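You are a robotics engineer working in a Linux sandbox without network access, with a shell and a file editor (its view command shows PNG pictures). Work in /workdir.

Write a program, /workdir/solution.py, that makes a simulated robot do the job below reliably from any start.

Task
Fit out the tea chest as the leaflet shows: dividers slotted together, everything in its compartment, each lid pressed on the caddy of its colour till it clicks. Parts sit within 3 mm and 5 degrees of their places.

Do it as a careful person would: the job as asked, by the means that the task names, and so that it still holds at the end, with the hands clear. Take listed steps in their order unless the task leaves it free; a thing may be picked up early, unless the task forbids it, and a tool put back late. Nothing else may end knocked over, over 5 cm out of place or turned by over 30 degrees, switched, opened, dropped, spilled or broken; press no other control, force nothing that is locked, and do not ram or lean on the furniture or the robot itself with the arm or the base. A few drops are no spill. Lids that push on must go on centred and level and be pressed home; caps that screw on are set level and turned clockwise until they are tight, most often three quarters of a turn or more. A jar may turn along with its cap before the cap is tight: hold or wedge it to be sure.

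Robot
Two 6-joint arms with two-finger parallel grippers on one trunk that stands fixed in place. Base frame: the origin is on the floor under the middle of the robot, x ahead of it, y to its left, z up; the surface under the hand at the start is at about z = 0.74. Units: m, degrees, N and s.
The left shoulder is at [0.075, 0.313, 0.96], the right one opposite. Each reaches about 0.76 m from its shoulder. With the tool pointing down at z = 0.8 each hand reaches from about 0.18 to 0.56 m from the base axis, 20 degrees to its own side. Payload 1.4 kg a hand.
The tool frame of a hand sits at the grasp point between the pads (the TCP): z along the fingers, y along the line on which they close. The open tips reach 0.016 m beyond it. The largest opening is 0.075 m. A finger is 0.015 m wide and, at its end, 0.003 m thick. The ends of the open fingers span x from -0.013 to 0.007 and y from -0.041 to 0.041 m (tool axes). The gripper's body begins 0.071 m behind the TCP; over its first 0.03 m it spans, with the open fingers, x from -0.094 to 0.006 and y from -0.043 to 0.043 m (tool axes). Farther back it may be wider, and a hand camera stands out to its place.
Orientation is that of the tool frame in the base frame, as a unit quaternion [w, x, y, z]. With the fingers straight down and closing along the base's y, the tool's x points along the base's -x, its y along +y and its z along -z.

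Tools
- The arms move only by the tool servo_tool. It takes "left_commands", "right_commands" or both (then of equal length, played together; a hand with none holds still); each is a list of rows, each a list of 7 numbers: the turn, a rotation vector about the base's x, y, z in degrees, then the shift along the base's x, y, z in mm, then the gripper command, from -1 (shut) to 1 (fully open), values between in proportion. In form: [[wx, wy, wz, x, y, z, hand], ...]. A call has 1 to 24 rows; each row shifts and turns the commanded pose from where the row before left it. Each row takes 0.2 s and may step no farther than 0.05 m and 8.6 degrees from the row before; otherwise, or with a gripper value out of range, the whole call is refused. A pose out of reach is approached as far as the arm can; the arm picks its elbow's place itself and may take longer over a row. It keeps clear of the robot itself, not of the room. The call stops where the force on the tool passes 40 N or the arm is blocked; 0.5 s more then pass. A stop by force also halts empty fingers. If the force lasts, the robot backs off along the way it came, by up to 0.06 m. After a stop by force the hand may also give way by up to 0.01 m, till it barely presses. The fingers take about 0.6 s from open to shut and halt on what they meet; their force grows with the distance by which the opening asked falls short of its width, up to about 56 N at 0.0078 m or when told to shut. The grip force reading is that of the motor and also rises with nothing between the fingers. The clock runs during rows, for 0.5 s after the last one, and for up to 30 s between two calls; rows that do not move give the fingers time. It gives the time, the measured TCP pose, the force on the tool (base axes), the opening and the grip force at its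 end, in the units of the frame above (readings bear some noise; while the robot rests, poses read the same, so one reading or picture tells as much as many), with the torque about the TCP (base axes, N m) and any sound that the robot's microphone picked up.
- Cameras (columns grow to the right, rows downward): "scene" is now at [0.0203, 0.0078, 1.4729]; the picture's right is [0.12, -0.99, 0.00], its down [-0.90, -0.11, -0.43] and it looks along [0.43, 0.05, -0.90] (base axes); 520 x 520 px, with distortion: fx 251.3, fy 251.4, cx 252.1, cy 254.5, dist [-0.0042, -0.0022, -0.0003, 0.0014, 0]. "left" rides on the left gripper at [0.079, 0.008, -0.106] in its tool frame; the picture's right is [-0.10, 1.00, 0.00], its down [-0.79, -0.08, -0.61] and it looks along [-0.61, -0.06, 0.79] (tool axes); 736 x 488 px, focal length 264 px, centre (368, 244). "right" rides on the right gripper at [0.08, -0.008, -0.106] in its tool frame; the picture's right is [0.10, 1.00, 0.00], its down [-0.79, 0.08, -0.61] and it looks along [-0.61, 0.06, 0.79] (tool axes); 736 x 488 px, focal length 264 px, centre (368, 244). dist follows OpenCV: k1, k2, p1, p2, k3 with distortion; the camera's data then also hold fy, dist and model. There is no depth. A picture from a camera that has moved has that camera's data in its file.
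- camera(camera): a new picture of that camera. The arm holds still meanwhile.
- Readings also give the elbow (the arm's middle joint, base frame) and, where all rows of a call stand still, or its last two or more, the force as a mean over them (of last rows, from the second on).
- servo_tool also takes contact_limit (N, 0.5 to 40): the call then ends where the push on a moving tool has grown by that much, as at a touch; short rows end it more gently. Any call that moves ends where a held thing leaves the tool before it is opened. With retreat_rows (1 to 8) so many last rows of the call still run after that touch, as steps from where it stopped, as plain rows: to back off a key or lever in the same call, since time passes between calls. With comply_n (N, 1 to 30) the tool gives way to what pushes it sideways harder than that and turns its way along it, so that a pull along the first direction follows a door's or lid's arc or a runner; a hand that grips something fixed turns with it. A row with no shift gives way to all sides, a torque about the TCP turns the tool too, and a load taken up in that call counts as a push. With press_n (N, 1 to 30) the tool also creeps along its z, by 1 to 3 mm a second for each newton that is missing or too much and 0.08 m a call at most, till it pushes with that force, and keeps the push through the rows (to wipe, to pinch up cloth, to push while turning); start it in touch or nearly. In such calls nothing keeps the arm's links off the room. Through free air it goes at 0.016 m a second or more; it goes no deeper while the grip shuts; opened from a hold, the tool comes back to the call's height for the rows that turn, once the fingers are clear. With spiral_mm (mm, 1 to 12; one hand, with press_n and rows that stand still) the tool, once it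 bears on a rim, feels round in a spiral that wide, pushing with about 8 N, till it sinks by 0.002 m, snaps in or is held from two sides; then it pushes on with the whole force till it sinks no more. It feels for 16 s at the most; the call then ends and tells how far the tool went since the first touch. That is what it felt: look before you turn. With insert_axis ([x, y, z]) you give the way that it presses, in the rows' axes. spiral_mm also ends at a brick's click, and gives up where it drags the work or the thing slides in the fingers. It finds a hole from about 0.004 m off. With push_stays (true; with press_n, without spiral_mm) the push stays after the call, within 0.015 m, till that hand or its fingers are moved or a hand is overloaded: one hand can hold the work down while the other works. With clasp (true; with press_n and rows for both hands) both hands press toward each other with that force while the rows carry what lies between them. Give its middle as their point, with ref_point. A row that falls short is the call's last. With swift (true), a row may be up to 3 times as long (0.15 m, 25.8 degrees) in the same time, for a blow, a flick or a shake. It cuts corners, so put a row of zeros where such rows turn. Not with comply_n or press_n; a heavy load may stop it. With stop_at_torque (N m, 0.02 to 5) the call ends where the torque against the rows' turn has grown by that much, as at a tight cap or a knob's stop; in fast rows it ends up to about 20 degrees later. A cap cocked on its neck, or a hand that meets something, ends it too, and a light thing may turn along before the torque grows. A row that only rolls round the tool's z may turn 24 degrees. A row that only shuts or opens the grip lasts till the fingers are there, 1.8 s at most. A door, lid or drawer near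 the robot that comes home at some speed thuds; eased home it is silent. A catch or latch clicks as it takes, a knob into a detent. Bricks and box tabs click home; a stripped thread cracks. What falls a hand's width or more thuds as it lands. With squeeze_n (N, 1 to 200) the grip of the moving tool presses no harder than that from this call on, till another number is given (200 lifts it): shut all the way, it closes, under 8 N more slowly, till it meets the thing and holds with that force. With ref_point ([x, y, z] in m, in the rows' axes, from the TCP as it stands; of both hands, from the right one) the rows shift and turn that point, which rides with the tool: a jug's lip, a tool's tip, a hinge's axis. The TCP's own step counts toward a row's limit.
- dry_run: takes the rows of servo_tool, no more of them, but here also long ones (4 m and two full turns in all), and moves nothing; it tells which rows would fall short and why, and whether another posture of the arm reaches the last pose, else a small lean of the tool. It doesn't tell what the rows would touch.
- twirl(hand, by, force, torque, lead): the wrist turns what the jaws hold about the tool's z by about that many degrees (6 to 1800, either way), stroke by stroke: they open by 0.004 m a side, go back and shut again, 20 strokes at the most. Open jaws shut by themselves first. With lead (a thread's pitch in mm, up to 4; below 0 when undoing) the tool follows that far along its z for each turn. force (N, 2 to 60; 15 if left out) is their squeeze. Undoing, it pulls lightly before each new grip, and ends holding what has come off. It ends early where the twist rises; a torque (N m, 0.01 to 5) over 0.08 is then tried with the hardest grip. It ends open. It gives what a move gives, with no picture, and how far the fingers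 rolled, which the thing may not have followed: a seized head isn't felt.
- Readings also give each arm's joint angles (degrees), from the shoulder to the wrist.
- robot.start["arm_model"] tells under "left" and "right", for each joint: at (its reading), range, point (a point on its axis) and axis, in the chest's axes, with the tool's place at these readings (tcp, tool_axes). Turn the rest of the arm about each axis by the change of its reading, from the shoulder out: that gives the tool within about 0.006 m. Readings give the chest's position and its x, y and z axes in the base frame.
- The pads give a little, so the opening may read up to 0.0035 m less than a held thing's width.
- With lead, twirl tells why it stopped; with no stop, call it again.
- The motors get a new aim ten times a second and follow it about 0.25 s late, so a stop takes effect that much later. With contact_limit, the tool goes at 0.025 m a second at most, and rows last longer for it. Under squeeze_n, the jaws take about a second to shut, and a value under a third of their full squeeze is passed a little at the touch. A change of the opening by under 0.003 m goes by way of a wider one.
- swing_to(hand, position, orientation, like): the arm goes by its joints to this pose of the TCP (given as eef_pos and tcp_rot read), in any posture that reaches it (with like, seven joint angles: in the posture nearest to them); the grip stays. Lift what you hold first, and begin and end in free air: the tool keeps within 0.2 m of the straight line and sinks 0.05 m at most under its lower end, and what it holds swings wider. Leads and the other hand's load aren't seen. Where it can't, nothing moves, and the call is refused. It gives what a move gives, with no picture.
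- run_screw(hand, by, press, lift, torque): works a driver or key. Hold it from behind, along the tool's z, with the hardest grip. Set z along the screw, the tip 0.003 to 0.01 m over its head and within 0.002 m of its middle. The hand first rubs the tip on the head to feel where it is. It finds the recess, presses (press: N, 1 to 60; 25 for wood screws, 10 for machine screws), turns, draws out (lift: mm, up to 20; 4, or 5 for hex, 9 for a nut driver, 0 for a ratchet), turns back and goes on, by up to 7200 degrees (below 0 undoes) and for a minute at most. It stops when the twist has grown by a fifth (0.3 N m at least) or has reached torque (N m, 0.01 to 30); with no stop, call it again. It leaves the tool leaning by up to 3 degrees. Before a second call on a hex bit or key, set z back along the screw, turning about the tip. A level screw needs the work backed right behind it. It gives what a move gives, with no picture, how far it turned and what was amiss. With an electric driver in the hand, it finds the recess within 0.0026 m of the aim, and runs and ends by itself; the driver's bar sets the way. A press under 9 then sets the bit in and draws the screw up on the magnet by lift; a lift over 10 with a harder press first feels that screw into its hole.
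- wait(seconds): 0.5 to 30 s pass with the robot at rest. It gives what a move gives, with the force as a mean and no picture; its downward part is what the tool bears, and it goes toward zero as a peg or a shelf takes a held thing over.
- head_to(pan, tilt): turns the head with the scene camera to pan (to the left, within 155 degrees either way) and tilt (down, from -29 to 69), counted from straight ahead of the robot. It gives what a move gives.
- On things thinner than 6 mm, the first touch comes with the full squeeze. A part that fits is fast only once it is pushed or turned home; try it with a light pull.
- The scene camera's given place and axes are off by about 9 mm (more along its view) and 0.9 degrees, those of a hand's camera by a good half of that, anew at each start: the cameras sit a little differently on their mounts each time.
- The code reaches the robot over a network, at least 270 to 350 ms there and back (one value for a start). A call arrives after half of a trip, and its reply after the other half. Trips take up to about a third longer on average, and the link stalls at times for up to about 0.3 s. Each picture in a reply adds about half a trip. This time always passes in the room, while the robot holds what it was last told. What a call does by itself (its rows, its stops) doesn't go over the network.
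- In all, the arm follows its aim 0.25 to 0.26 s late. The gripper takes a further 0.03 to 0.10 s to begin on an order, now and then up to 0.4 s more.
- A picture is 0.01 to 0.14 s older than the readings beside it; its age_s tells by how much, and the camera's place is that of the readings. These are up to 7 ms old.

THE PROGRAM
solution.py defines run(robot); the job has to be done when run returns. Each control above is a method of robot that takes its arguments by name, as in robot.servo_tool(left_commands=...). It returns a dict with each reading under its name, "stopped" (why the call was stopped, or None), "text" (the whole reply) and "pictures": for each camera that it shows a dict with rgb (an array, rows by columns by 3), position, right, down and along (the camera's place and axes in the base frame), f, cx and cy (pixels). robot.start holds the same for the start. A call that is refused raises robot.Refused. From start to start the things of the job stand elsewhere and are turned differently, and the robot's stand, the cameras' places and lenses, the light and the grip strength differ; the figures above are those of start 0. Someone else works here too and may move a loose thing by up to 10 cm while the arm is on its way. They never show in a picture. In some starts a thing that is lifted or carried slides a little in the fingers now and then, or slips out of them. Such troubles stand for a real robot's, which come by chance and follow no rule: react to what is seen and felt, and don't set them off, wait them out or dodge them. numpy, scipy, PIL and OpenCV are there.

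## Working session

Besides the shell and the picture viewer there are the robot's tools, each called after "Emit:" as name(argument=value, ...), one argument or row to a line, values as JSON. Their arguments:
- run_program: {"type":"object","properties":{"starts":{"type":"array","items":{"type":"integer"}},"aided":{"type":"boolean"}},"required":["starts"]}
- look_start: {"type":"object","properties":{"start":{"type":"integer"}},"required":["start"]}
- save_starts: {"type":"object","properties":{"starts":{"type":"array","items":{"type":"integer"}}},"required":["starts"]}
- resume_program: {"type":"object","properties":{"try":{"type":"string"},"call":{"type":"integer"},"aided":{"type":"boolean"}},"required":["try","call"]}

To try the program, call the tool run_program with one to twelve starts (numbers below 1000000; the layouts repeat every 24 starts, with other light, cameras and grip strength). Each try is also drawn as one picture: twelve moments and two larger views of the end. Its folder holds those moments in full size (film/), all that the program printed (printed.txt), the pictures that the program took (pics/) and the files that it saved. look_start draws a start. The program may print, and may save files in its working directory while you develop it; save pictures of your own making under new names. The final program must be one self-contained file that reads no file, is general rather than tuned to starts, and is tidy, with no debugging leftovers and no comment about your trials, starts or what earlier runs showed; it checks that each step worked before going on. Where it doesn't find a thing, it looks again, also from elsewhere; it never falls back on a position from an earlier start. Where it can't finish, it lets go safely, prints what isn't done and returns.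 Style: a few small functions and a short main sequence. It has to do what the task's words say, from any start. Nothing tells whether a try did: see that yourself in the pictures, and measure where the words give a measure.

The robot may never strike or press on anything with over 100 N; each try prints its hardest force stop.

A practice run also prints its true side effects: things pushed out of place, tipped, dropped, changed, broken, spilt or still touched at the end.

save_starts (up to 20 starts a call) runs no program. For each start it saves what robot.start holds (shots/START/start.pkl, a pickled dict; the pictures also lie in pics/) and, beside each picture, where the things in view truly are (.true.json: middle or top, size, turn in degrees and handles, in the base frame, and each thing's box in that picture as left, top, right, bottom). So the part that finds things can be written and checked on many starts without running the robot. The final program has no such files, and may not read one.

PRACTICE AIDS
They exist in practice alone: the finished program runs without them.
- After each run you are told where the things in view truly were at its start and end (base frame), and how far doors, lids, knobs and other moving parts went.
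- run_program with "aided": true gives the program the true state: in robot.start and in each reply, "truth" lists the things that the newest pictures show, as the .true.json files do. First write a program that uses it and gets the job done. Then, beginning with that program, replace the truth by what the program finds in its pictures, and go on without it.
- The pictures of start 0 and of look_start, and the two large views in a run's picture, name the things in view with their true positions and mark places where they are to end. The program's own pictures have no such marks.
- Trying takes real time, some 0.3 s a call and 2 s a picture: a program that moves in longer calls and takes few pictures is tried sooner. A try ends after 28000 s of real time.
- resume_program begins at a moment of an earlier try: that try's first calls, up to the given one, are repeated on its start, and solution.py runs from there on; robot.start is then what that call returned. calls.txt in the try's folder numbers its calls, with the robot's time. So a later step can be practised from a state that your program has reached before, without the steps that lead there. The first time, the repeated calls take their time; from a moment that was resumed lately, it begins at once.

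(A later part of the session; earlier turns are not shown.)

Emit:
run_program(
  starts=[0,1,8,13,2,5,6,22],
  aided=true,
)

```text
start 0: the program ran to its end; ended at 477 s after 236 calls; force stops 1, the hardest at 40 N; side effects: lid green is still touched; picture: runs/012_start0/film.png
truly, at the start (base frame, m): long divider middle [0.488, 0.246, 0.767], turned 0.0 degrees; short divider middle [0.408, 0.288, 0.767], turned 0.0 degrees; short divider middle [0.408, 0.338, 0.767], turned 0.0 degrees; short divider middle [0.408, 0.388, 0.767], turned 0.0 degrees; short divider middle [0.408, 0.438, 0.767], turned 0.0 degrees; green tea caddy middle [0.598, -0.463, 0.77], turned -98.0 degrees; yellow tea caddy middle [0.489, -0.365, 0.778], turned -10.0 degrees; red tea caddy middle [0.619, -0.389, 0.778], turned -2.0 degrees; blue tea caddy middle [0.776, -0.388, 0.77], turned -66.0 degrees; purple tea caddy middle [0.528, -0.239, 0.778], turned -90.0 degrees; honey jar middle [0.736, 0.432, 0.769], turned -40.0 degrees; creamer jar middle [0.404, 0.542, 0.769], turned -80.0 degrees; pink sugar carton middle [0.528, 0.323, 0.777], turned -145.0 degrees; creamer jar middle [0.704, 0.258, 0.769], turned -47.0 degrees; honey jar middle [0.585, 0.536, 0.769], turned 177.0 degrees; green caddy lid middle [0.352, -0.421, 0.753], turned -90.0 degrees
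truly, at the end (base frame, m): long divider middle [0.488, 0.246, 0.767], turned 0.0 degrees; short divider middle [0.408, 0.288, 0.767], turned 0.0 degrees; short divider middle [0.408, 0.338, 0.767], turned 0.0 degrees; short divider middle [0.408, 0.388, 0.767], turned 0.0 degrees; green tea caddy middle [0.536, 0.148, 0.812], turned -56.0 degrees; yellow tea caddy middle [0.54, 0.088, 0.778], turned 121.0 degrees; red tea caddy middle [0.542, 0.033, 0.778], turned 45.0 degrees; blue tea caddy middle [0.776, -0.388, 0.77], turned -66.0 degrees; purple tea caddy middle [0.528, -0.239, 0.778], turned -90.0 degrees; honey jar middle [0.736, 0.432, 0.769], turned -40.0 degrees; creamer jar middle [0.404, 0.542, 0.769], turned -80.0 degrees; pink sugar carton middle [0.528, 0.323, 0.777], turned -145.0 degrees; creamer jar middle [0.704, 0.258, 0.769], turned -47.0 degrees; honey jar middle [0.585, 0.536, 0.769], turned 177.0 degrees; green caddy lid middle [0.537, 0.148, 0.84], turned 37.0 degrees; yellow caddy lid middle [0.315, -0.185, 0.753], turned -131.0 degrees
Trying again: the right arm was stopped: stopped in row 1 (right hand): the force on the tool passed its limit at 40 N (the readings are from after the stop); the commanded pose is now the measured one.
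Trying again: the red caddy has caught on an edge.
Trying again: the left arm was stopped: stopped in row 8 (left hand): the arm was blocked; the commanded pose is now the measured one.
Trying again: the green caddy is not where it was.
 middle
    return (self.pose if pose is None else pose) @ shift(z=self.size[Z] / 2)
           ~~~~~~~~~~~~~~~~~~~~~~~~~~~~~~~~~~~~~~^~~~~~~~~~~~~~~~~~~~~~~~~~~
ValueError: matmul: Input operand 0 does not have enough dimensions (has 0, gufunc core with signature (n?,k),(k,m?)->(n?,m?) requires 1)

start 1: the program ran to its end; ended at 486 s after 233 calls; force stops 0; side effects: lid green is still touched; picture: runs/012_start1/film.png
truly, at the start (base frame, m): long divider middle [0.488, 0.146, 0.767], turned 0.0 degrees; short divider middle [0.408, 0.188, 0.767], turned 0.0 degrees; short divider middle [0.408, 0.238, 0.767], turned 0.0 degrees; short divider middle [0.408, 0.288, 0.767], turned 0.0 degrees; short divider middle [0.408, 0.338, 0.767], turned 0.0 degrees; green tea caddy middle [0.547, -0.567, 0.77], turned 164.0 degrees; yellow tea caddy middle [0.518, -0.466, 0.778], turned 47.0 degrees; red tea caddy middle [0.722, -0.531, 0.77], turned -148.0 degrees; blue tea caddy middle [0.607, -0.457, 0.778], turned 170.0 degrees; purple tea caddy middle [0.528, -0.339, 0.778], turned -90.0 degrees; honey jar middle [0.655, 0.443, 0.769], turned 116.0 degrees; creamer jar middle [0.306, 0.244, 0.769], turned -64.0 degrees; pink sugar carton middle [0.391, 0.463, 0.769], turned -150.0 degrees; creamer jar middle [0.491, 0.431, 0.769], turned 82.0 degrees; honey jar middle [0.705, 0.34, 0.761], turned -81.0 degrees; green caddy lid middle [0.428, -0.517, 0.754], turned -39.0 degrees
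truly, at the end (base frame, m): long divider middle [0.488, 0.146, 0.767], turned 0.0 degrees; short divider middle [0.408, 0.188, 0.767], turned 0.0 degrees; short divider middle [0.408, 0.238, 0.767], turned 0.0 degrees; short divider middle [0.408, 0.288, 0.767], turned 0.0 degrees; short divider middle [0.408, 0.338, 0.767], turned 0.0 degrees; green tea caddy middle [0.538, 0.038, 0.814], turned -111.0 degrees; yellow tea caddy middle [0.539, -0.013, 0.778], turned 110.0 degrees; red tea caddy middle [0.54, -0.065, 0.778], turned -102.0 degrees; blue tea caddy middle [0.607, -0.457, 0.778], turned 170.0 degrees; purple tea caddy middle [0.528, -0.339, 0.778], turned -90.0 degrees; honey jar middle [0.655, 0.443, 0.769], turned 116.0 degrees; creamer jar middle [0.306, 0.244, 0.769], turned -64.0 degrees; pink sugar carton middle [0.391, 0.463, 0.769], turned -150.0 degrees; creamer jar middle [0.491, 0.431, 0.769], turned 82.0 degrees; honey jar middle [0.705, 0.34, 0.761], turned -81.0 degrees; green caddy lid middle [0.538, 0.038, 0.841], turned 27.0 degrees
Trying again: the red caddy has slipped out.
Trying again: the right arm was stopped: stopped in row 8 (right hand): the arm was blocked; the commanded pose is now the measured one.
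Trying again: the green caddy is not where it was.
 middle
    return (self.pose if pose is None else pose) @ shift(z=self.size[Z] / 2)
           ~~~~~~~~~~~~~~~~~~~~~~~~~~~~~~~~~~~~~~^~~~~~~~~~~~~~~~~~~~~~~~~~~
ValueError: matmul: Input operand 0 does not have enough dimensions (has 0, gufunc core with signature (n?,k),(k,m?)->(n?,m?) requires 1)

start 8: the program ran to its end; ended at 541 s after 287 calls; force stops 1, the hardest at 48 N; side effects: lid green is still touched; picture: runs/012_start8/film.png
truly, at the start (base frame, m): long divider middle [0.488, 0.096, 0.767], turned 0.0 degrees; short divider middle [0.408, 0.138, 0.767], turned 0.0 degrees; short divider middle [0.408, 0.188, 0.767], turned 0.0 degrees; short divider middle [0.408, 0.238, 0.767], turned 0.0 degrees; short divider middle [0.408, 0.288, 0.767], turned 0.0 degrees; green tea caddy middle [0.505, -0.491, 0.778], turned 92.0 degrees; yellow tea caddy middle [0.804, -0.436, 0.77], turned 28.0 degrees; red tea caddy middle [0.468, -0.602, 0.77], turned -23.0 degrees; blue tea caddy middle [0.679, -0.513, 0.77], turned 98.0 degrees; purple tea caddy middle [0.606, -0.538, 0.778], turned 24.0 degrees; honey jar middle [0.662, -0.143, 0.769], turned -97.0 degrees; creamer jar middle [0.606, 0.364, 0.769], turned 170.0 degrees; pink sugar carton middle [0.684, 0.373, 0.769], turned 150.0 degrees; creamer jar middle [0.485, 0.364, 0.769], turned -86.0 degrees; honey jar middle [0.302, 0.179, 0.769], turned -179.0 degrees; green caddy lid middle [0.59, -0.65, 0.748], turned -169.0 degrees
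truly, at the end (base frame, m): long divider middle [0.488, 0.096, 0.767], turned 0.0 degrees; short divider middle [0.408, 0.138, 0.767], turned 0.0 degrees; short divider middle [0.408, 0.188, 0.767], turned 0.0 degrees; short divider middle [0.408, 0.238, 0.767], turned 0.0 degrees; short divider middle [0.408, 0.288, 0.767], turned 0.0 degrees; green tea caddy middle [0.187, -0.349, 0.95], turned 119.0 degrees; yellow tea caddy middle [0.542, -0.062, 0.778], turned 52.0 degrees; red tea caddy middle [0.54, -0.116, 0.778], turned -33.0 degrees; blue tea caddy middle [0.679, -0.513, 0.77], turned 98.0 degrees; purple tea caddy middle [0.606, -0.538, 0.778], turned 24.0 degrees; honey jar middle [0.659, -0.141, 0.769], turned -93.0 degrees; creamer jar middle [0.606, 0.364, 0.769], turned 170.0 degrees; pink sugar carton middle [0.684, 0.373, 0.769], turned 150.0 degrees; creamer jar middle [0.485, 0.364, 0.769], turned -86.0 degrees; honey jar middle [0.302, 0.179, 0.769], turned -179.0 degrees; green caddy lid middle [0.202, -0.349, 0.973], turned -142.0 degrees
Trying again: the green caddy has caught on an edge.
Trying again: the right arm was stopped: stopped in row 5 (right hand): the arm was blocked; the commanded pose is now the measured one.
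Trying again: the right arm was stopped: stopped in row 5 (right hand): the arm was blocked; the commanded pose is now the measured one.
Trying again: the right arm was stopped: stopped in row 6 (right hand): the arm was blocked; the commanded pose is now the measured one.
Trying again: the right arm was stopped: stopped in row 6 (right hand): the arm was blocked; the commanded pose is now the measured one.
Trying again: the right arm was stopped: stopped in row 7 (right hand): the arm was blocked; the commanded pose is now the measured one.
Trying again: the right arm did not get where it was sent.
Trying again: the right arm did not get where it was sent.
Trying again: the right arm was stopped: stopped in row 12 (right hand): the force on the tool passed its limit at 48 N (the readings are from after the stop); the commanded pose is now the measured one.
Trying again: the right arm did not get where it was sent.
Not done: green lid at y = 112 mm
^^^^^^^^^^^^^^^^^
  File "solution.py", line 798, in travel
    self.move(self.route(goal))
    ~~~~~~~~~^^^^^^^^^^^^^^^^^^
  File "solution.py", line 761, in move
    raise Setback(f"the {self.name} arm did not get where it was sent")
<run_path>.Setback: the right arm did not get where it was sent

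start 13: the program ran to its end; ended at 357 s after 184 calls; force stops 0; side effects: lid green is still touched; picture: runs/012_start13/film.png
truly, at the start (base frame, m): long divider middle [0.488, 0.146, 0.767], turned 0.0 degrees; short divider middle [0.408, 0.188, 0.767], turned 0.0 degrees; short divider middle [0.408, 0.238, 0.767], turned 0.0 degrees; short divider middle [0.408, 0.288, 0.767], turned 0.0 degrees; short divider middle [0.408, 0.338, 0.767], turned 0.0 degrees; green tea caddy middle [0.302, -0.438, 0.77], turned -97.0 degrees; yellow tea caddy middle [0.667, -0.474, 0.774], turned 153.0 degrees; red tea caddy middle [0.532, -0.525, 0.774], turned 81.0 degrees; blue tea caddy middle [0.6, -0.297, 0.778], turned -90.0 degrees; purple tea caddy middle [0.528, -0.339, 0.778], turned -90.0 degrees; honey jar middle [0.679, 0.266, 0.769], turned -91.0 degrees; creamer jar middle [0.547, 0.464, 0.769], turned 136.0 degrees; pink sugar carton middle [0.636, 0.401, 0.773], turned -82.0 degrees; creamer jar middle [0.38, 0.442, 0.769], turned -58.0 degrees; green caddy lid middle [0.448, -0.467, 0.756], turned 180.0 degrees; yellow caddy lid middle [0.329, -0.084, 0.748], turned -143.0 degrees
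truly, at the end (base frame, m): long divider middle [0.488, 0.146, 0.767], turned 0.0 degrees; short divider middle [0.408, 0.188, 0.767], turned 0.0 degrees; short divider middle [0.408, 0.238, 0.767], turned 0.0 degrees; short divider middle [0.408, 0.288, 0.767], turned 0.0 degrees; short divider middle [0.408, 0.338, 0.767], turned 0.0 degrees; green tea caddy middle [0.54, 0.039, 0.813], turned -28.0 degrees; yellow tea caddy middle [0.542, -0.012, 0.778], turned -154.0 degrees; red tea caddy middle [0.544, -0.067, 0.778], turned 165.0 degrees; honey jar middle [0.679, 0.266, 0.769], turned -91.0 degrees; creamer jar middle [0.547, 0.464, 0.769], turned 136.0 degrees; pink sugar carton middle [0.636, 0.401, 0.773], turned -82.0 degrees; creamer jar middle [0.38, 0.442, 0.769], turned -58.0 degrees; honey jar middle [0.595, 0.31, 0.777], turned 83.0 degrees; green caddy lid middle [0.54, 0.039, 0.841], turned -25.0 degrees; yellow caddy lid middle [0.329, -0.084, 0.748], turned -143.0 degrees; blue caddy lid middle [0.368, -0.504, 0.756], turned -99.0 degrees
Trying again: the right arm was stopped: stopped in row 5 (right hand): the arm was blocked; the commanded pose is now the measured one.
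Trying again: the green caddy is not where it was.
 middle
    return (self.pose if pose is None else pose) @ shift(z=self.size[Z] / 2)
           ~~~~~~~~~~~~~~~~~~~~~~~~~~~~~~~~~~~~~~^~~~~~~~~~~~~~~~~~~~~~~~~~~
ValueError: matmul: Input operand 0 does not have enough dimensions (has 0, gufunc core with signature (n?,k),(k,m?)->(n?,m?) requires 1)

start 2: the program ran to its end; ended at 742 s after 455 calls; force stops 1, the hardest at 40 N; side effects: long divider is still touched; picture: runs/012_start2/film.png
truly, at the start (base frame, m): long divider middle [0.488, 0.096, 0.767], turned 0.0 degrees; short divider middle [0.408, 0.138, 0.767], turned 0.0 degrees; short divider middle [0.408, 0.188, 0.767], turned 0.0 degrees; short divider middle [0.408, 0.238, 0.767], turned 0.0 degrees; short divider middle [0.408, 0.288, 0.767], turned 0.0 degrees; green tea caddy middle [0.813, -0.375, 0.77], turned 15.0 degrees; yellow tea caddy middle [0.34, -0.569, 0.776], turned 164.0 degrees; red tea caddy middle [0.596, -0.628, 0.77], turned 170.0 degrees; blue tea caddy middle [0.6, -0.347, 0.778], turned -90.0 degrees; purple tea caddy middle [0.675, -0.549, 0.77], turned -159.0 degrees; honey jar middle [0.507, 0.347, 0.769], turned -115.0 degrees; creamer jar middle [0.613, 0.313, 0.777], turned -157.0 degrees; pink sugar carton middle [0.531, 0.198, 0.777], turned 65.0 degrees; creamer jar middle [0.415, 0.415, 0.769], turned 89.0 degrees; honey jar middle [0.707, 0.327, 0.769], turned -56.0 degrees; green caddy lid middle [0.315, -0.37, 0.753], turned 169.0 degrees
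truly, at the end (base frame, m): long divider middle [0.339, -0.336, 1.021], turned -3.0 degrees; short divider middle [0.408, 0.14, 0.767], turned 0.0 degrees; short divider middle [0.408, 0.188, 0.767], turned 0.0 degrees; short divider middle [0.408, 0.238, 0.767], turned 0.0 degrees; short divider middle [0.408, 0.288, 0.767], turned 0.0 degrees; green tea caddy middle [0.813, -0.375, 0.77], turned 15.0 degrees; yellow tea caddy middle [0.34, -0.569, 0.776], turned 164.0 degrees; red tea caddy middle [0.596, -0.628, 0.77], turned 170.0 degrees; blue tea caddy middle [0.6, -0.347, 0.778], turned -90.0 degrees; purple tea caddy middle [0.675, -0.549, 0.77], turned -159.0 degrees; honey jar middle [0.507, 0.347, 0.769], turned -115.0 degrees; creamer jar middle [0.613, 0.313, 0.777], turned -157.0 degrees; pink sugar carton middle [0.531, 0.198, 0.777], turned 65.0 degrees; creamer jar middle [0.415, 0.415, 0.769], turned 89.0 degrees; honey jar middle [0.707, 0.327, 0.769], turned -56.0 degrees; green caddy lid middle [0.315, -0.37, 0.753], turned 169.0 degrees
Trying again: the right arm was stopped: stopped in row 1 (right hand): the force on the tool passed its limit at 40 N (the readings are from after the stop); the commanded pose is now the measured one.
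Trying again: the wood long divider was missed.
Trying again: the wood long divider has not gone home.
Trying again: the wood long divider has not gone home.
Trying again: the wood long divider does not find its grooves.
Trying again: the wood long divider does not find its grooves.
Trying again: the wood long divider does not find its grooves.
Trying again: the wood long divider does not find its grooves.
Trying again: the wood long divider has not gone home.
Trying again: the wood long divider does not find its grooves.
Not done: wood long divider at y = 0 mm

start 5: the program ran to its end; ended at 968 s after 597 calls; force stops 0; side effects: tin yellow is still touched; picture: runs/012_start5/film.png
truly, at the start (base frame, m): long divider middle [0.488, 0.346, 0.767], turned 0.0 degrees; short divider middle [0.408, 0.388, 0.767], turned 0.0 degrees; short divider middle [0.408, 0.438, 0.767], turned 0.0 degrees; short divider middle [0.408, 0.488, 0.767], turned 0.0 degrees; short divider middle [0.408, 0.538, 0.767], turned 0.0 degrees; green tea caddy middle [0.597, -0.282, 0.778], turned 75.0 degrees; yellow tea caddy middle [0.617, -0.388, 0.77], turned -6.0 degrees; red tea caddy middle [0.724, -0.317, 0.77], turned -52.0 degrees; blue tea caddy middle [0.787, -0.172, 0.77], turned -126.0 degrees; purple tea caddy middle [0.368, 0.172, 0.77], turned 99.0 degrees; honey jar middle [0.51, 0.491, 0.777], turned -24.0 degrees; creamer jar middle [0.625, 0.489, 0.777], turned -67.0 degrees; pink sugar carton middle [0.641, 0.623, 0.769], turned 132.0 degrees; creamer jar middle [0.489, 0.627, 0.769], turned -9.0 degrees; honey jar middle [0.562, 0.629, 0.761], turned -1.0 degrees; green caddy lid middle [0.476, -0.301, 0.756], turned -33.0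 degrees
truly, at the end (base frame, m): long divider middle [0.509, 0.134, 0.767], turned -90.0 degrees; short divider middle [0.508, 0.051, 0.767], turned -1.0 degrees; short divider middle [0.509, 0.106, 0.767], turned 0.0 degrees; short divider middle [0.509, 0.162, 0.767], turned 0.0 degrees; short divider middle [0.509, 0.219, 0.767], turned -1.0 degrees; green tea caddy middle [0.537, 0.247, 0.778], turned 170.0 degrees; yellow tea caddy middle [0.224, -0.327, 1.002], turned -3.0 degrees; red tea caddy middle [0.724, -0.317, 0.77], turned -52.0 degrees; blue tea caddy middle [0.787, -0.172, 0.77], turned -126.0 degrees; purple tea caddy middle [0.368, 0.172, 0.77], turned 99.0 degrees; honey jar middle [0.51, 0.491, 0.777], turned -24.0 degrees; creamer jar middle [0.625, 0.489, 0.777], turned -67.0 degrees; pink sugar carton middle [0.641, 0.623, 0.769], turned 132.0 degrees; creamer jar middle [0.489, 0.627, 0.769], turned -9.0 degrees; honey jar middle [0.562, 0.629, 0.761], turned -1.0 degrees; green caddy lid middle [0.476, -0.301, 0.756], turned -33.0 degrees
Trying again: the wood long divider does not find its grooves.
Trying again: the wood long divider does not find its grooves.
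Trying again: the wood long divider does not find its grooves.
Trying again: the wood long divider has not gone home.
Trying again: the wood short divider does not find its grooves.
Trying again: the wood short divider does not find its grooves.
Trying again: the wood short divider does not find its grooves.
Trying again: the right arm did not get where it was sent.
Trying again: the right arm did not get where it was sent.
Trying again: the right arm did not get where it was sent.
Trying again: the right arm did not get where it was sent.
Trying again: the right arm did not get where it was sent.
Trying again: the right arm did not get where it was sent.
Trying again: the right arm did not get where it was sent.
Trying again: the right arm did not get where it was sent.
Trying again: the right arm did not get where it was sent.
Trying again: the right arm did not get where it was sent.
Not done: yellow caddy at y = 56 mm

start 6: the program ran to its end; ended at 1374 s after 856 calls; force stops 0; side effects: lid green is still touched; picture: runs/012_start6/film.png
truly, at the start (base frame, m): long divider middle [0.538, 0.096, 0.767], turned 0.0 degrees; short divider middle [0.458, 0.138, 0.767], turned 0.0 degrees; short divider middle [0.458, 0.188, 0.767], turned 0.0 degrees; short divider middle [0.458, 0.238, 0.767], turned 0.0 degrees; short divider middle [0.458, 0.288, 0.767], turned 0.0 degrees; green tea caddy middle [0.716, -0.484, 0.774], turned 179.0 degrees; yellow tea caddy middle [0.53, -0.651, 0.77], turned -79.0 degrees; red tea caddy middle [0.592, -0.543, 0.778], turned 87.0 degrees; blue tea caddy middle [0.339, -0.231, 0.77], turned -133.0 degrees; purple tea caddy middle [0.578, -0.389, 0.778], turned -90.0 degrees; honey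 jar middle [0.465, 0.367, 0.769], turned 119.0 degrees; creamer jar middle [0.714, 0.287, 0.773], turned -143.0 degrees; pink sugar carton middle [0.559, 0.339, 0.774], turned -173.0 degrees; creamer jar middle [0.767, 0.178, 0.769], turned 64.0 degrees; honey jar middle [0.721, 0.392, 0.769], turned 0.0 degrees; green caddy lid middle [0.498, -0.517, 0.756], turned 180.0 degrees
truly, at the end (base frame, m): long divider middle [0.545, -0.125, 0.767], turned 88.0 degrees; short divider middle [0.542, -0.209, 0.767], turned -2.0 degrees; short divider middle [0.544, -0.153, 0.767], turned -2.0 degrees; short divider middle [0.548, -0.042, 0.767], turned -2.0 degrees; short divider middle [0.546, -0.097, 0.767], turned -2.0 degrees; green tea caddy middle [0.574, -0.018, 0.813], turned -122.0 degrees; yellow tea caddy middle [0.575, -0.07, 0.778], turned 7.0 degrees; red tea caddy middle [0.573, -0.126, 0.778], turned 164.0 degrees; blue tea caddy middle [0.571, -0.182, 0.778], turned -113.0 degrees; purple tea caddy middle [0.567, -0.239, 0.778], turned -43.0 degrees; honey jar middle [0.465, 0.367, 0.769], turned 119.0 degrees; creamer jar middle [0.714, 0.287, 0.773], turned -143.0 degrees; pink sugar carton middle [0.559, 0.339, 0.774], turned -173.0 degrees; creamer jar middle [0.767, 0.178, 0.769], turned 64.0 degrees; honey jar middle [0.721, 0.392, 0.769], turned 0.0 degrees; green caddy lid middle [0.574, -0.018, 0.841], turned -105.0 degrees
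Trying again: the wood long divider has not gone home.
Trying again: the wood long divider does not find its grooves.
Trying again: the wood long divider has not gone home.
Trying again: the wood long divider does not find its grooves.
Trying again: the wood long divider does not find its grooves.
Trying again: the wood short divider does not find its grooves.
Trying again: the wood short divider does not find its grooves.
Trying again: the wood short divider does not find its grooves.
Trying again: the wood short divider does not find its grooves.
Trying again: the green caddy has caught on an edge.
Trying again: the right arm was stopped: stopped in row 4 (right hand): the arm was blocked; the commanded pose is now the measured one.
Trying again: the green caddy is not where it was.
 middle
    return (self.pose if pose is None else pose) @ shift(z=self.size[Z] / 2)
           ~~~~~~~~~~~~~~~~~~~~~~~~~~~~~~~~~~~~~~^~~~~~~~~~~~~~~~~~~~~~~~~~~
ValueError: matmul: Input operand 0 does not have enough dimensions (has 0, gufunc core with signature (n?,k),(k,m?)->(n?,m?) requires 1)

start 22: the program ran to its end; ended at 1408 s after 857 calls; force stops 0; side effects: cross divider2 is still touched; picture: runs/012_start22/film.png
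truly, at the start (base frame, m): long divider middle [0.488, 0.346, 0.767], turned 0.0 degrees; short divider middle [0.408, 0.388, 0.767], turned 0.0 degrees; short divider middle [0.408, 0.438, 0.767], turned 0.0 degrees; short divider middle [0.408, 0.488, 0.767], turned 0.0 degrees; short divider middle [0.408, 0.538, 0.767], turned 0.0 degrees; green tea caddy middle [0.705, -0.251, 0.77], turned -31.0 degrees; yellow tea caddy middle [0.467, -0.245, 0.778], turned 157.0 degrees; red tea caddy middle [0.531, -0.377, 0.77], turned 126.0 degrees; blue tea caddy middle [0.597, -0.097, 0.778], turned -90.0 degrees; purple tea caddy middle [0.609, -0.37, 0.77], turned -82.0 degrees; honey jar middle [0.48, 0.632, 0.769], turned -110.0 degrees; creamer jar middle [0.712, 0.561, 0.769], turned 133.0 degrees; pink sugar carton middle [0.661, 0.419, 0.774], turned 43.0 degrees; creamer jar middle [0.37, 0.178, 0.769], turned -118.0 degrees; honey jar middle [0.371, 0.635, 0.769], turned -77.0 degrees; green caddy lid middle [0.381, -0.24, 0.756], turned -25.0 degrees
truly, at the end (base frame, m): long divider middle [0.672, 0.052, 0.766], turned -55.0 degrees; short divider middle [0.519, 0.053, 0.767], turned 0.0 degrees; short divider middle [0.517, 0.109, 0.767], turned 0.0 degrees; short divider middle [0.265, 0.335, 1.017], turned -4.0 degrees; short divider middle [0.526, 0.217, 0.767], turned 99.0 degrees; green tea caddy middle [0.705, -0.251, 0.77], turned -31.0 degrees; yellow tea caddy middle [0.467, -0.245, 0.778], turned 157.0 degrees; red tea caddy middle [0.531, -0.377, 0.77], turned 126.0 degrees; blue tea caddy middle [0.597, -0.097, 0.778], turned -90.0 degrees; purple tea caddy middle [0.609, -0.37, 0.77], turned -82.0 degrees; creamer jar middle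 [0.712, 0.561, 0.769], turned 133.0 degrees; pink sugar carton middle [0.661, 0.419, 0.774], turned 44.0 degrees; creamer jar middle [0.37, 0.178, 0.769], turned -118.0 degrees; honey jar middle [0.371, 0.635, 0.769], turned -77.0 degrees; green caddy lid middle [0.381, -0.24, 0.756], turned -25.0 degrees; yellow caddy lid middle [0.309, -0.282, 0.752], turned -4.0 degrees
Trying again: the wood long divider has not gone home.
Trying again: the wood long divider is not where it was.
Trying again: the wood short divider does not find its grooves.
Trying again: the wood short divider does not find its grooves.
Trying again: the wood short divider does not find its grooves.
Trying again: the wood short divider has not gone home.
Trying again: the wood short divider is not where it was.
Trying again: the wood short divider is not where it was.
Trying again: the wood short divider does not find its grooves.
Trying again: the wood short divider does not find its grooves.
Trying again: the wood short divider does not find its grooves.
Trying again: the wood short divider does not find its grooves.
Trying again: the wood short divider does not find its grooves.
Trying again: the wood short divider does not find its grooves.
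Trying again: the wood short divider does not find its grooves.
Trying again: the wood short divider does not find its grooves.
Trying again: the wood short divider does not find its grooves.
Trying again: the wood short divider does not find its grooves.
Not done: wood short divider at y = 28 mm
```

```bash
cd /workdir; grep -v -e examine -e calib -e fingers -e survey runs/012_start13/out.txt | cut -c1-260 | sed -n 18,200p
```

```text
[28 p13 t61] error right [ 0.04 -0.38  0.12  0.18  0.84 -3.73 -0.14  0.47 -0.05  0.08 -0.02 -0.02  8.44  0.97 -0.44 -0.1  -0.54  0.  ] [ 6.2  -7.08 -4.47] [521.12 -71.41 740.     0.     0.    -0.31]
[29 p13 t66]   move right 15 miss [-0.65 -2.46  0.15 -0.23 -0.07 -0.49] F [0.5 0.4 0.5]
[30 p13 t71]   move left 15 miss [ 2.05 -0.81 -2.1   0.07  0.07  0.06] F [-0.8  0.1  0. ]
[33 p14 t79]   move left 28 miss [-1.66  0.91  3.64  0.16 -0.2  -0.17] F [-0.8  0.3 -0.3]
[35 p15 t85]   move left 22 miss [ 1.02 -1.12 -3.52  0.18 -0.04 -0.  ] F [ 0.8 -0.3  0.4]
[37 p16 t88]   move left 11 miss [-0.95 -0.02 -2.3  -0.25  0.01 -0.21] F [-11.8   5.4  -4.4]
[39 p17 t92]   move left 10 miss [-1.18 -0.05  3.03  0.32  0.22  0.23] F [ 2.8 -0.5  1.1]
[41 p18 t96]   move left 10 miss [ 2.86  3.7   0.61  0.16 -0.14 -0.03] F [-2.9 -1.1 -1.3]
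[43 p19 t100]   move left 12 miss [-3.65 -3.68  2.1  -0.   -0.08 -0.11] F [1.9 0.1 0.5]
[44 p19 t103]   move right 12 miss [ 3.51  1.89  2.07  0.14 -0.01  0.28] F [-2.5 -0.1 -0.8]
[46 p20 t106]   move right 6 miss [-2.36 -0.47 -2.64  0.01  0.81 -0.23] F [-1.7 -0.3  0.5]
[48 p21 t110]   move right 12 miss [ 3.58 -1.44 -0.04 -0.8  -0.27 -0.25] F [ 3.4 -0.7  0.9]
[50 p22 t113]   move right 8 miss [-0.61 -0.29  2.28  0.14 -0.28  0.21] F [ 7.6 -2.   1.3]
[52 p23 t118]   move right 17 miss [ 0.05  0.49 -1.73  0.38  0.18 -0.14] F [-0.2  0.2  0.2]
[54 p24 t121]   move right 7 miss [ 0.61  2.18 -1.02 -0.06 -0.26  0.1 ] F [ 2.  -0.6  0.8]
[56 p25 t126]   move right 17 miss [-1.82  0.1   2.43 -0.04  0.17 -0.12] F [ 1.1 -1.1  0.4]
[56 p25 t126] bounds [[-234. -598.    0.]
 [ 486.  598. 1000.]] missing []
[56 p25 t126] cwd /workdir/runs/012_start13
[56 p25 t126] start [13]
[56 p25 t126] PLAN green caddy at y = 112 mm right 4.34
[57 p25 t159]   move right 10 miss [-0.25 -3.58 -1.43 -0.15 -0.16  0.23] F [0.5 1.  0.7]
[58 p26 t159]   sight green caddy [ 1.71  0.71 -1.28  0.08  0.29  2.22] q 0.78 0.76 shown 1.00 [0.38 0.33 0.39 0.2  0.21 2.11]
[58 p26 t159] take green caddy right 4.32 tilt 29.71 30.00 at [ 308.11 -442.01  740.2     0.07    0.29   -4.04]
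[59 p26 t161]   move right 2 miss [-0.68  2.62 -1.68  0.09  0.38 -0.11] F [0.1 0.2 0.6]
[60 p27 t161]   sight green caddy [0.77 1.03 0.15 0.1  0.03 0.77] q 0.74 0.80 shown 1.00 [0.37 0.33 0.37 0.2  0.22 3.02]
[61 p27 t163]     nudge [-0.71  1.34 -1.77  0.18  0.1   0.02]
[62 p27 t165] TEXT right hand out of reach, approached as far as the arm can: row 4 (row 4: the arm would meet the robot's body; short by 0.006 m and 0.0 degrees)
[62 p27 t165]   move right 4 miss [-0.25 -0.97  6.45 -0.08  0.15 -0.3 ] F [-0.2  0.6  1.6]
[63 p27 t166] TEXT right hand out of reach, approached as far as the arm can: row 1 (row 1: the arm would meet the robot's body; short by 0.005 m and 0.0 degrees)
[63 p27 t166]     nudge [-0.35 -0.97  6.45 -0.08  0.15 -0.3 ]
[64 p27 t167] TEXT right hand out of reach, approached as far as the arm can: row 1 (row 1: the arm would meet the robot's body; short by 0.004 m and 0.0 degrees)
[64 p27 t167]     nudge [-0.35 -0.97  6.35 -0.08  0.15 -0.3 ]
[65 p27 t168] TEXT right hand out of reach, approached as far as the arm can: row 1 (row 1: the arm would meet the robot's body; short by 0.005 m and 0.0 degrees)
[65 p27 t168]     nudge [-0.35 -0.97  6.35 -0.08  0.15 -0.3 ]
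[66 p27 t170] gripped green caddy 44.30 [-0.63 -0.58  6.05 -0.14  0.19 -0.06]
[68 p27 t177]   move right 26 miss [-1.62  0.24 -2.55 -0.16  0.09  0.04] F [9.  6.1 1. ]
[69 p28 t177]   chest right [-0.1   0.1  -0.5  -0.11  0.08  0.05] q 1.00 shown 0.28 [0.57 0.51 0.76 0.32 0.24 0.22]
[69 p28 t177]   load green caddy by right [-0.69  0.02  0.02 -0.04  0.05  0.02] q 0.76 0.81 shown 0.89 [0.34 0.34 0.39 0.35 0.25 0.54]
[69 p28 t177] TRUTH held green caddy [ 27.26 111.63  89.86  -0.11   0.13  40.03] [('long divider', [0.488, 0.146, 0.767], 0.0, 0), ('green tea caddy', [0.54, 0.044, 0.86], -33.0, 0), ('green caddy lid', [0.448, -0.467, 0.756], 180.0, 0)]
[69 p28 t177] destination True [549.55  40.57 746.24  -0.08   0.11  33.32] tilt 29.80
[70 p28 t180]   move right 4 miss [ 0.7  -1.71  2.31 -0.17 -0.16 -0.06] F [ 1.7  0.2 -0.6]
[71 p29 t180]   chest right [-1.    0.66  0.02 -0.26  0.06 -0.03] q 0.88 shown 0.30 [0.48 0.44 0.55 0.25 0.16 0.18]
[71 p29 t180]   load green caddy by right [-0.1  -0.02 -0.24  0.07  0.71 -0.04] q 0.87 0.78 shown 0.89 [0.34 0.33 0.39 0.34 0.2  0.54]
[71 p29 t180] TRUTH held green caddy [ 29.86 108.69  54.14  -0.33   0.52  33.64] [('long divider', [0.488, 0.146, 0.767], 0.0, 0), ('green tea caddy', [0.542, 0.042, 0.824], -40.0, 1), ('green caddy lid', [0.448, -0.467, 0.756], 180.0, 0)]
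[72 p29 t182]     nudge [ 0.3  -2.81 -1.42 -0.09  0.28  0.03]
[73 p29 t183]     nudge [ 0.41  0.1   2.04  0.01 -0.1   0.06]
[74 p29 t184]     nudge [-0.19  0.79  1.12  0.14  0.08 -0.15]
[75 p29 t185]     nudge [-1.19 -0.14 -2.25  0.    0.15 -0.17]
[76 p29 t186]     nudge [-0.1   0.28  0.23  0.16 -0.03 -0.16]
[77 p29 t188]   lean right 4 miss [-0.08  0.72 -0.08  0.16 -0.03 -0.16] F [-1.4 -0.8  0.3] [0.0, 0.06, 0.02]
[78 p29 t190]   move right 4 miss [-0.35  2.02  1.7   0.33 -0.24 -0.12] F [ 9.2  5.7 -1.2]
[79 p30 t190]   chest right [-0.22  0.56 -0.12 -0.24  0.08 -0.  ] q 0.95 shown 0.33 [0.39 0.45 0.37 0.16 0.12 0.14]
[80 p30 t192]     nudge [ 0.43 -1.    0.55 -0.05  0.02  0.04]
[81 p30 t193]     nudge [-0.74  0.99  0.04 -0.13 -0.04  0.39]
[82 p30 t194]     nudge [-0.25  0.68  0.26 -0.26 -0.19  0.11]
[83 p30 t195]     nudge [ 0.92 -0.51  0.74  0.03 -0.07 -0.18]
[84 p30 t196]     nudge [-0.86 -0.12 -0.03 -0.25  0.11 -0.24]
[85 p30 t197]     nudge [-0.87 -0.13  0.37 -0.07 -0.11 -0.21]
[86 p30 t198]     nudge [-0.26 -1.01 -0.05  0.03  0.04  0.18]
[87 p30 t199]     nudge [-0.66 -0.42 -0.15  0.09 -0.09  0.09]
[87 p30 t199] release [-0.64  0.05  1.36  0.03 -0.13  0.09]
[89 p30 t202]   move right 4 miss [ 2.09  1.34  2.17  0.38 -0.41 -0.03] F [-1.   0.3 -1. ]
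[90 p31 t202]   chest right [ 0.19 -0.78  0.15 -0.27  0.14 -0.28] q 0.97 shown 0.30 [0.46 0.43 0.51 0.22 0.15 0.17]
[90 p31 t202]   sight green caddy [0.09 0.02 0.83 0.02 0.29 1.41] q 0.80 0.63 shown 1.00 [0.37 0.33 0.38 0.21 0.21 2.19]
[90 p31 t202] TRUTH stowed green caddy [ 27.52 111.71   7.84   0.09   0.27  35.  ] [('long divider', [0.488, 0.146, 0.767], 0.0, 0), ('green tea caddy', [0.54, 0.045, 0.778], -39.0, 0), ('green caddy lid', [0.448, -0.467, 0.756], 180.0, 0)]
[90 p31 t202] DONE green caddy at y = 112 mm 1.01
[90 p31 t202] PLAN yellow caddy at y = 56 mm right 10.37
[91 p31 t209]   move right 18 miss [ 1.57 -0.46  3.13 -0.03 -0.34  0.2 ] F [-3.7  1.   0. ]
[92 p32 t209]   sight yellow caddy [-2.07  0.69  0.83  0.39  0.36  0.34] q 0.72 0.68 shown 1.00 [0.35 0.34 0.36 0.35 0.26 1.61]
[92 p32 t209] take yellow caddy right 10.34 tilt 37.90 50.00 at [ 665.68 -478.89  743.02    2.4    12.15   18.87]
[93 p32 t211]   move right 2 miss [-2.41  2.87 -7.64  0.29  0.58 -0.12] F [-0.6  0.4  0.1]
[94 p33 t211]   sight yellow caddy [ 0.27 -1.13 -0.05  0.14  0.06  1.36] q 0.62 0.61 shown 0.97 [0.38 0.33 0.35 0.67 0.27 3.15]
[95 p33 t212]     nudge [ 1.07  1.59  0.8  -0.12 -0.24 -0.22]
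[96 p33 t214]   move right 5 miss [-0.91 -1.41 -0.55 -0.25  0.14 -0.03] F [1.8 0.2 0.9]
[97 p33 t215]     nudge [-0.49 -1.21 -2.09  0.15  0.09  0.22]
[98 p33 t217] gripped yellow caddy 44.40 [-0.49 -0.21 -3.28  0.15  0.09  0.22]
[98 p33 t217] destination False [396.38  60.5  740.    -0.     0.    50.  ] tilt 49.89
[100 p33 t226]   move right 31 miss [-2.55 -0.84 -3.74 -0.58  0.45  0.22] F [0.7 0.1 0.4]
[101 p33 t227]   lean right 3 miss [ 1.56 -0.06  2.39  0.43 -0.09 -0.28] F [-1.1 -0.2  0.5] [-0.08, 0.0, -0.02]
[103 p33 t231]   move right 6 miss [ 3.    1.91  4.19  0.68 -0.26 -0.03] F [-5.6 -4.4  0.5]
[103 p33 t231] PLAN yellow caddy at y = 56 mm right 3.51
[104 p33 t234]   move right 6 miss [-0.89 -0.5   0.55 -0.04 -0.33  0.16] F [-0.5 -2.  -0.4]
[105 p34 t234]   sight yellow caddy [-1.67 -0.02 -0.75 -0.15  0.35 -1.  ] q 0.76 0.56 shown 1.00 [0.38 0.33 0.4  0.21 0.21 2.07]
[105 p34 t234] take yellow caddy right 3.50 tilt 29.67 30.00 at [396.38  60.81 739.25   0.01   0.39  49.  ]
[106 p34 t236]   move right 3 miss [-0.18 -1.92 -2.1  -0.47  0.4  -0.37] F [ 3.1  3.2 -0.7]
[107 p35 t236]   sight yellow caddy [ 0.93 -1.35  0.66 -0.02 -0.01  0.31] q 0.73 0.66 shown 1.00 [0.37 0.33 0.37 0.21 0.22 3.04]
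[108 p35 t239]   move right 4 miss [ 0.5   0.27  1.08  0.01 -0.1   0.01] F [ 0.5 -0.3  0.8]
[109 p35 t241] gripped yellow caddy 44.40 [ 0.4   0.29  0.65  0.27 -0.01  0.33]
[110 p35 t244]   move right 11 miss [ 0.01 -4.29 -1.76  0.27  0.17 -0.01] F [-3.4 -1.6 -1. ]
[111 p36 t244]   chest right [ 0.    0.96 -0.51 -0.07  0.06  0.44] q 0.98 shown 0.34 [0.44 0.71 0.55 0.26 0.28 0.2 ]
[111 p36 t244]   load yellow caddy by right [ 0.08 -0.14 -0.68 -0.46  0.52  0.25] q 0.82 0.79 shown 0.83 [0.34 0.34 0.38 0.36 0.22 0.54]
[111 p36 t244] TRUTH held yellow caddy [27.95 50.23 91.44  0.33  0.87 41.86] [('long divider', [0.488, 0.146, 0.767], 0.0, 0), ('yellow tea caddy', [0.541, -0.017, 0.861], -159.0, 0)]
[111 p36 t244] destination True [548.16 -13.97 746.39  -0.04   0.09  47.3 ] tilt 30.66
[112 p36 t247]   move right 4 miss [-0.64  2.85 -0.03 -0.21  0.4   0.09] F [-0.8 -0.1  0.3]
[113 p37 t247]   chest right [ 0.2   1.33 -0.78 -0.01 -0.12  0.13] q 0.90 shown 0.36 [0.42 0.75 0.48 0.2  0.3  0.17]
[113 p37 t247]   load yellow caddy by right [ 0.02 -0.   -0.1   0.2   0.13 -0.13] q 0.80 0.85 shown 0.83 [0.34 0.33 0.38 0.36 0.21 0.54]
[113 p37 t247] TRUTH held yellow caddy [28.3  56.83 51.79 -0.4   0.61 47.39] [('long divider', [0.488, 0.146, 0.767], 0.0, 0), ('yellow tea caddy', [0.541, -0.009, 0.821], -153.0, 1)]
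[114 p37 t249]     nudge [-2.94  0.88 -7.27 -0.37  0.43 -0.01]
[115 p37 t250]     nudge [-2.24  0.9  -4.99 -0.31  0.58  0.03]
[116 p37 t251]     nudge [-0.06  0.33 -2.   -0.13 -0.01  0.25]
[117 p37 t252]     nudge [ 0.43  0.43 -0.2  -0.02 -0.2   0.12]
[118 p37 t253]     nudge [ 0.82 -0.04  0.47  0.3  -0.1   0.24]
[119 p37 t254]     nudge [-0.66  0.15  0.79  0.1   0.09  0.2 ]
[120 p37 t255]     nudge [-0.66  0.25  0.99  0.1   0.09  0.2 ]
[121 p37 t256]     nudge [-0.67  0.44  1.09  0.04  0.1  -0.07]
[122 p37 t258]   lean right 4 miss [ 0.99  0.08  4.28  0.14 -0.13 -0.06] F [-0.1  0.2  1.1] [0.02, 0.04, 0.0]
[123 p37 t260]   move right 4 miss [-0.83  0.2   2.9   0.07 -0.04  0.06] F [-2.5 -1.2  0.2]
[124 p38 t260]   chest right [ 0.1  -0.99 -0.65 -0.08  0.08 -0.15] q 0.99 shown 0.38 [0.36 0.83 0.36 0.15 0.23 0.15]
[125 p38 t262]     nudge [ 0.16 -0.22  3.13  0.27 -0.42 -0.03]
[126 p38 t263]     nudge [-1.02  0.16  0.43  0.13 -0.09 -0.03]
[127 p38 t264]     nudge [ 1.17  0.46  0.5   0.13 -0.08 -0.03]
[128 p38 t265]     nudge [-0.1   2.25 -0.09 -0.18 -0.09  0.14]
[129 p38 t266]     nudge [ 1.27  0.47  0.69  0.23 -0.04 -0.  ]
[130 p38 t267]     nudge [ 0.98  0.66  0.6   0.13 -0.08 -0.03]
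[131 p38 t268]     nudge [ 0.97  0.46  0.61  0.17 -0.19 -0.04]
[132 p38 t269]     nudge [ 0.97 -0.03  0.51  0.33 -0.27  0.01]
[132 p38 t269] release [ 1.07 -0.71  2.03  0.02 -0.43  0.01]
[134 p38 t273]   move right 5 miss [-4.38 -1.14 -6.95 -0.52  0.91  0.11] F [-0.2  0.1 -2.6]
[135 p39 t273]   chest right [ 0.43 -0.34 -0.06 -0.12 -0.   -0.06] q 0.93 shown 0.40 [0.39 0.75 0.44 0.17 0.28 0.16]
[135 p39 t273]   sight yellow caddy [-0.17  1.4   0.66 -0.06  0.26  0.7 ] q 0.77 0.85 shown 1.00 [0.4  0.33 0.39 0.2  0.22 2.8 ]
[135 p39 t273] TRUTH stowed yellow caddy [29.07 57.7   7.67  0.05  0.27 48.15] [('long divider', [0.488, 0.146, 0.767], 0.0, 0), ('yellow tea caddy', [0.541, -0.009, 0.778], -153.0, 0)]
[135 p39 t273] DONE yellow caddy at y = 56 mm 2.12
[135 p39 t273] PLAN red caddy at y = 0 mm right 2.90
[136 p39 t279]   move right 18 miss [ 2.06 -4.77  2.29 -0.07  0.34 -0.39] F [-4.9  2.7 -1.2]
[137 p40 t279]   sight red caddy [-1.85  2.46 -1.89  0.76 -0.26  0.5 ] q 0.82 0.73 shown 1.00 [0.36 0.33 0.45 0.23 0.58 2.42]
[137 p40 t279] take red caddy right 2.89 tilt 16.59 25.00 at [ 537.05 -521.28  744.79   14.4     0.7    -4.92]
[138 p40 t281]   move right 2 miss [-0.8   2.75 -2.05  0.12  0.19  0.3 ] F [ 2.7 -2.9  1. ]
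[139 p41 t281]   sight red caddy [ 1.25  1.35  0.54  0.19 -0.18  0.62] q 0.75 0.78 shown 1.00 [0.36 0.33 0.41 0.58 0.6  3.21]
[140 p41 t283]     nudge [ 1.47 -0.31  4.4  -0.54 -0.29 -0.31]
[141 p41 t284]     nudge [-0.8  -0.68 -0.01  0.05 -0.09 -0.08]
[142 p41 t286]   move right 5 miss [ 0.39  0.64  1.76 -0.17 -0.22  0.05] F [-0.6  1.3  0.7]
[143 p41 t287] gripped red caddy 44.30 [ 0.48 -0.14  0.46 -0.3  -0.28 -0.12]
[144 p41 t292]   move right 20 miss [-2.05  1.45 -5.19  0.07  0.74  0.39] F [7.9 3.9 0.1]
[145 p42 t292]   chest right [ 0.52 -1.2   0.4  -0.06 -0.04 -0.08] q 0.92 shown 0.40 [0.41 0.77 0.51 0.22 0.28 0.17]
[145 p42 t292]   load red caddy by right [-1.83 -0.08  0.34  0.58  0.58 -0.28] q 0.80 0.85 shown 0.84 [0.34 0.33 0.39 0.32 0.22 0.56]
[145 p42 t292] TRUTH held red caddy [27.21  1.78 86.76 -0.62  1.02 40.46] [('long divider', [0.488, 0.146, 0.767], 0.0, 0), ('red tea caddy', [0.54, -0.064, 0.856], 170.0, 1)]
[145 p42 t292] destination True [549.26 -71.26 747.42  -0.07  -0.02  34.49] tilt 26.02
[146 p42 t295]   move right 3 miss [ 0.79 -2.84  1.48 -0.18 -0.19 -0.26] F [ 2.4  1.6 -0.5]
[147 p43 t295]   chest right [ 1.17  1.07 -1.57  0.32  0.21  0.39] q 0.71 shown 0.44 [0.36 0.49 0.36 0.15 0.26 0.14]
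[147 p43 t295]   load red caddy by right [-0.04  0.11 -0.09  0.39  0.25 -0.19] q 0.85 0.89 shown 0.83 [0.34 0.33 0.39 0.32 0.21 0.56]
[147 p43 t295] TRUTH held red caddy [28.19 -4.86 55.43 -1.13 -0.05 34.19] [('long divider', [0.488, 0.146, 0.767], 0.0, 0), ('red tea caddy', [0.542, -0.07, 0.824], 165.0, 1)]
[148 p43 t296]     nudge [ 1.16 -0.61  7.6  -0.42 -0.66 -0.54]
[149 p43 t297]     nudge [ 0.68  1.69  4.43  0.17 -0.53 -0.05]
[150 p43 t298]     nudge [-0.21 -0.71  0.95  0.01  0.14 -0.12]
[151 p43 t300]     nudge [-0.3  -0.41  1.05  0.01  0.14 -0.12]
[152 p43 t301]   lean right 4 miss [-0.33 -0.37 -1.74 -0.32  0.28  0.07] F [-0.3  0.7 -0.4] [-0.01, 0.04, -0.04]
[153 p43 t303]   move right 4 miss [-0.14 -0.16 -0.04 -0.08 -0.14  0.08] F [2.7 1.1 0.9]
[154 p44 t303]   chest right [-1.11  1.41 -1.33  0.18 -0.14  0.01] q 0.64 shown 0.46 [0.34 1.01 0.35 0.16 0.17 0.12]
[155 p44 t305]     nudge [ 0.89 -0.76  0.76  0.08  0.1   0.06]
[156 p44 t306]     nudge [ 1.08 -0.47  1.48 -0.05 -0.17 -0.12]
[157 p44 t307]     nudge [ 0.58 -0.48  0.79 -0.12 -0.16 -0.39]
[158 p44 t308]     nudge [ 0.29 -0.17  0.37  0.03 -0.03 -0.08]
[158 p44 t308] release [ 0.19 -0.31  1.88  0.   -0.04 -0.08]
[160 p44 t312]   move right 5 miss [-0.21  0.45 -3.12  0.16  0.27  0.07] F [-0.2 -0.1 -1.8]
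[161 p45 t312]   chest right [-0.14  0.49 -1.73  0.34  0.18  0.21] q 0.73 shown 0.46 [0.37 0.48 0.35 0.15 0.25 0.15]
[161 p45 t312]   sight red caddy [ 1.71 -1.36  1.44 -0.66  0.43 -3.45] q 0.79 0.69 shown 1.00 [0.42 0.33 0.43 0.2  0.21 2.4 ]
[161 p45 t312] TRUTH stowed red caddy [30.03 -1.52  8.45 -0.5   0.59 31.33] [('long divider', [0.488, 0.146, 0.767], 0.0, 0), ('red tea caddy', [0.544, -0.067, 0.778], 165.0, 0)]
[161 p45 t312] DONE red caddy at y = 0 mm 2.92
[161 p45 t312] PLAN green lid at y = 112 mm right 4.59
[162 p45 t318]   move right 22 miss [-2.4   0.83 -0.21 -0.11  0.52 -0.23] F [-2.3  0.6 -1.1]
[163 p46 t318]   sight green lid [ 0.47 -2.36  9.   -0.71  0.09 -0.16] q 0.88 0.92 shown 1.00 [0.38 0.5  0.6  0.54 0.63 2.75]
[163 p46 t318] take green lid right 4.68 tilt 28.18 30.00 at [ 453.58 -474.83  742.81    1.61   -1.1    21.32]
[164 p46 t321]   move right 6 miss [ 1.5   1.19  1.52  0.14 -0.33 -0.03] F [-0.9  0.1  1.9]
[165 p47 t321]   sight green lid [ 0.02 -0.01  1.56 -1.75  0.66 -0.41] q 0.72 0.97 shown 1.00 [0.5  0.33 0.42 0.33 0.31 3.9 ]
[166 p47 t323]     nudge [-0.25 -1.42 -2.02  0.51 -0.32  0.38]
[167 p47 t325]   move right 3 miss [-0.84 -0.04  1.83 -0.13  0.14  0.1 ] F [-2.1 -0.5  2.3]
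[168 p47 t327] gripped green lid 47.70 [-0.06 -0.73  2.11 -0.22 -0.08  0.16]
[170 p47 t334]   move right 26 miss [ 2.54  1.54 -1.57  0.31 -0.43 -0.21] F [-0.7 -1.  -0.6]
[171 p48 t334]   chest right [-1.31 -2.19 -0.44 -0.15  0.12 -0.56] q 0.98 shown 0.23 [0.74 0.78 0.73 0.32 0.21 0.29]
[171 p48 t334]   load green lid by right [-0.66  0.21 -3.18 -0.04  1.16  0.03] q 0.85 0.71 shown 0.64 [0.49 0.36 0.63 0.44 0.28 0.56]
[171 p48 t334] TRUTH held green lid [ 30.17 114.1   94.44   0.27   0.5   37.71] [('long divider', [0.488, 0.146, 0.767], 0.0, 0), ('green tea caddy', [0.54, 0.045, 0.778], -39.0, 0), ('green caddy lid', [0.542, 0.046, 0.844], -48.0, 1)]
[171 p48 t334] destination True [548.5   41.67 794.21  -0.08   0.18  49.43] tilt 31.18
[171 p48 t334]   sight green caddy [-0.21  0.58  0.2   0.02 -0.02  1.55] q 0.75 0.57 shown 0.85 [0.37 0.34 0.38 0.24 0.22 2.19]
[172 p48 t336]   move right 2 miss [-1.83 -1.83 -1.08 -0.56  0.17 -0.06] F [4.2 3.2 1. ]
[173 p49 t336]   chest right [ 1.3  -1.19 -0.67 -0.09  0.17 -0.08] q 1.00 shown 0.22 [0.51 0.85 0.56 0.37 0.27 0.21]
[173 p49 t336]   load green lid by right [-1.11  0.22  2.15 -0.1  -2.2   0.07] q 0.84 0.75 shown 0.67 [0.44 0.34 0.55 0.42 0.28 0.55]
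[173 p49 t336] TRUTH held green lid [ 26.23 113.69  71.2    0.41  -1.53  49.81] [('long divider', [0.488, 0.146, 0.767], 0.0, 0), ('green tea caddy', [0.54, 0.045, 0.778], -39.0, 0), ('green caddy lid', [0.537, 0.043, 0.822], -36.0, 1)]
[174 p49 t338]     nudge [-1.23  0.11  2.94  0.59 -0.53 -0.02]
[175 p49 t339]     nudge [-0.3   0.21 -0.58  0.19 -0.1   0.33]
[175 p49 t339] TRUTH over green lid [ 27.03 112.58  69.43   0.14  -0.18  50.01] [('long divider', [0.488, 0.146, 0.767], 0.0, 0), ('green tea caddy', [0.54, 0.045, 0.778], -39.0, 0), ('green caddy lid', [0.539, 0.042, 0.821], -36.0, 1)]
[176 p49 t341]   lean right 7 miss [ 0.64  1.62  0.59  0.09 -0.14  0.3 ] F [2.4 1.7 1.4] [-0.04, 0.03, -0.02]
[176 p49 t341] on caddy [ 1.47  1.28  1.6  -0.05 -0.16  0.3 ]
```

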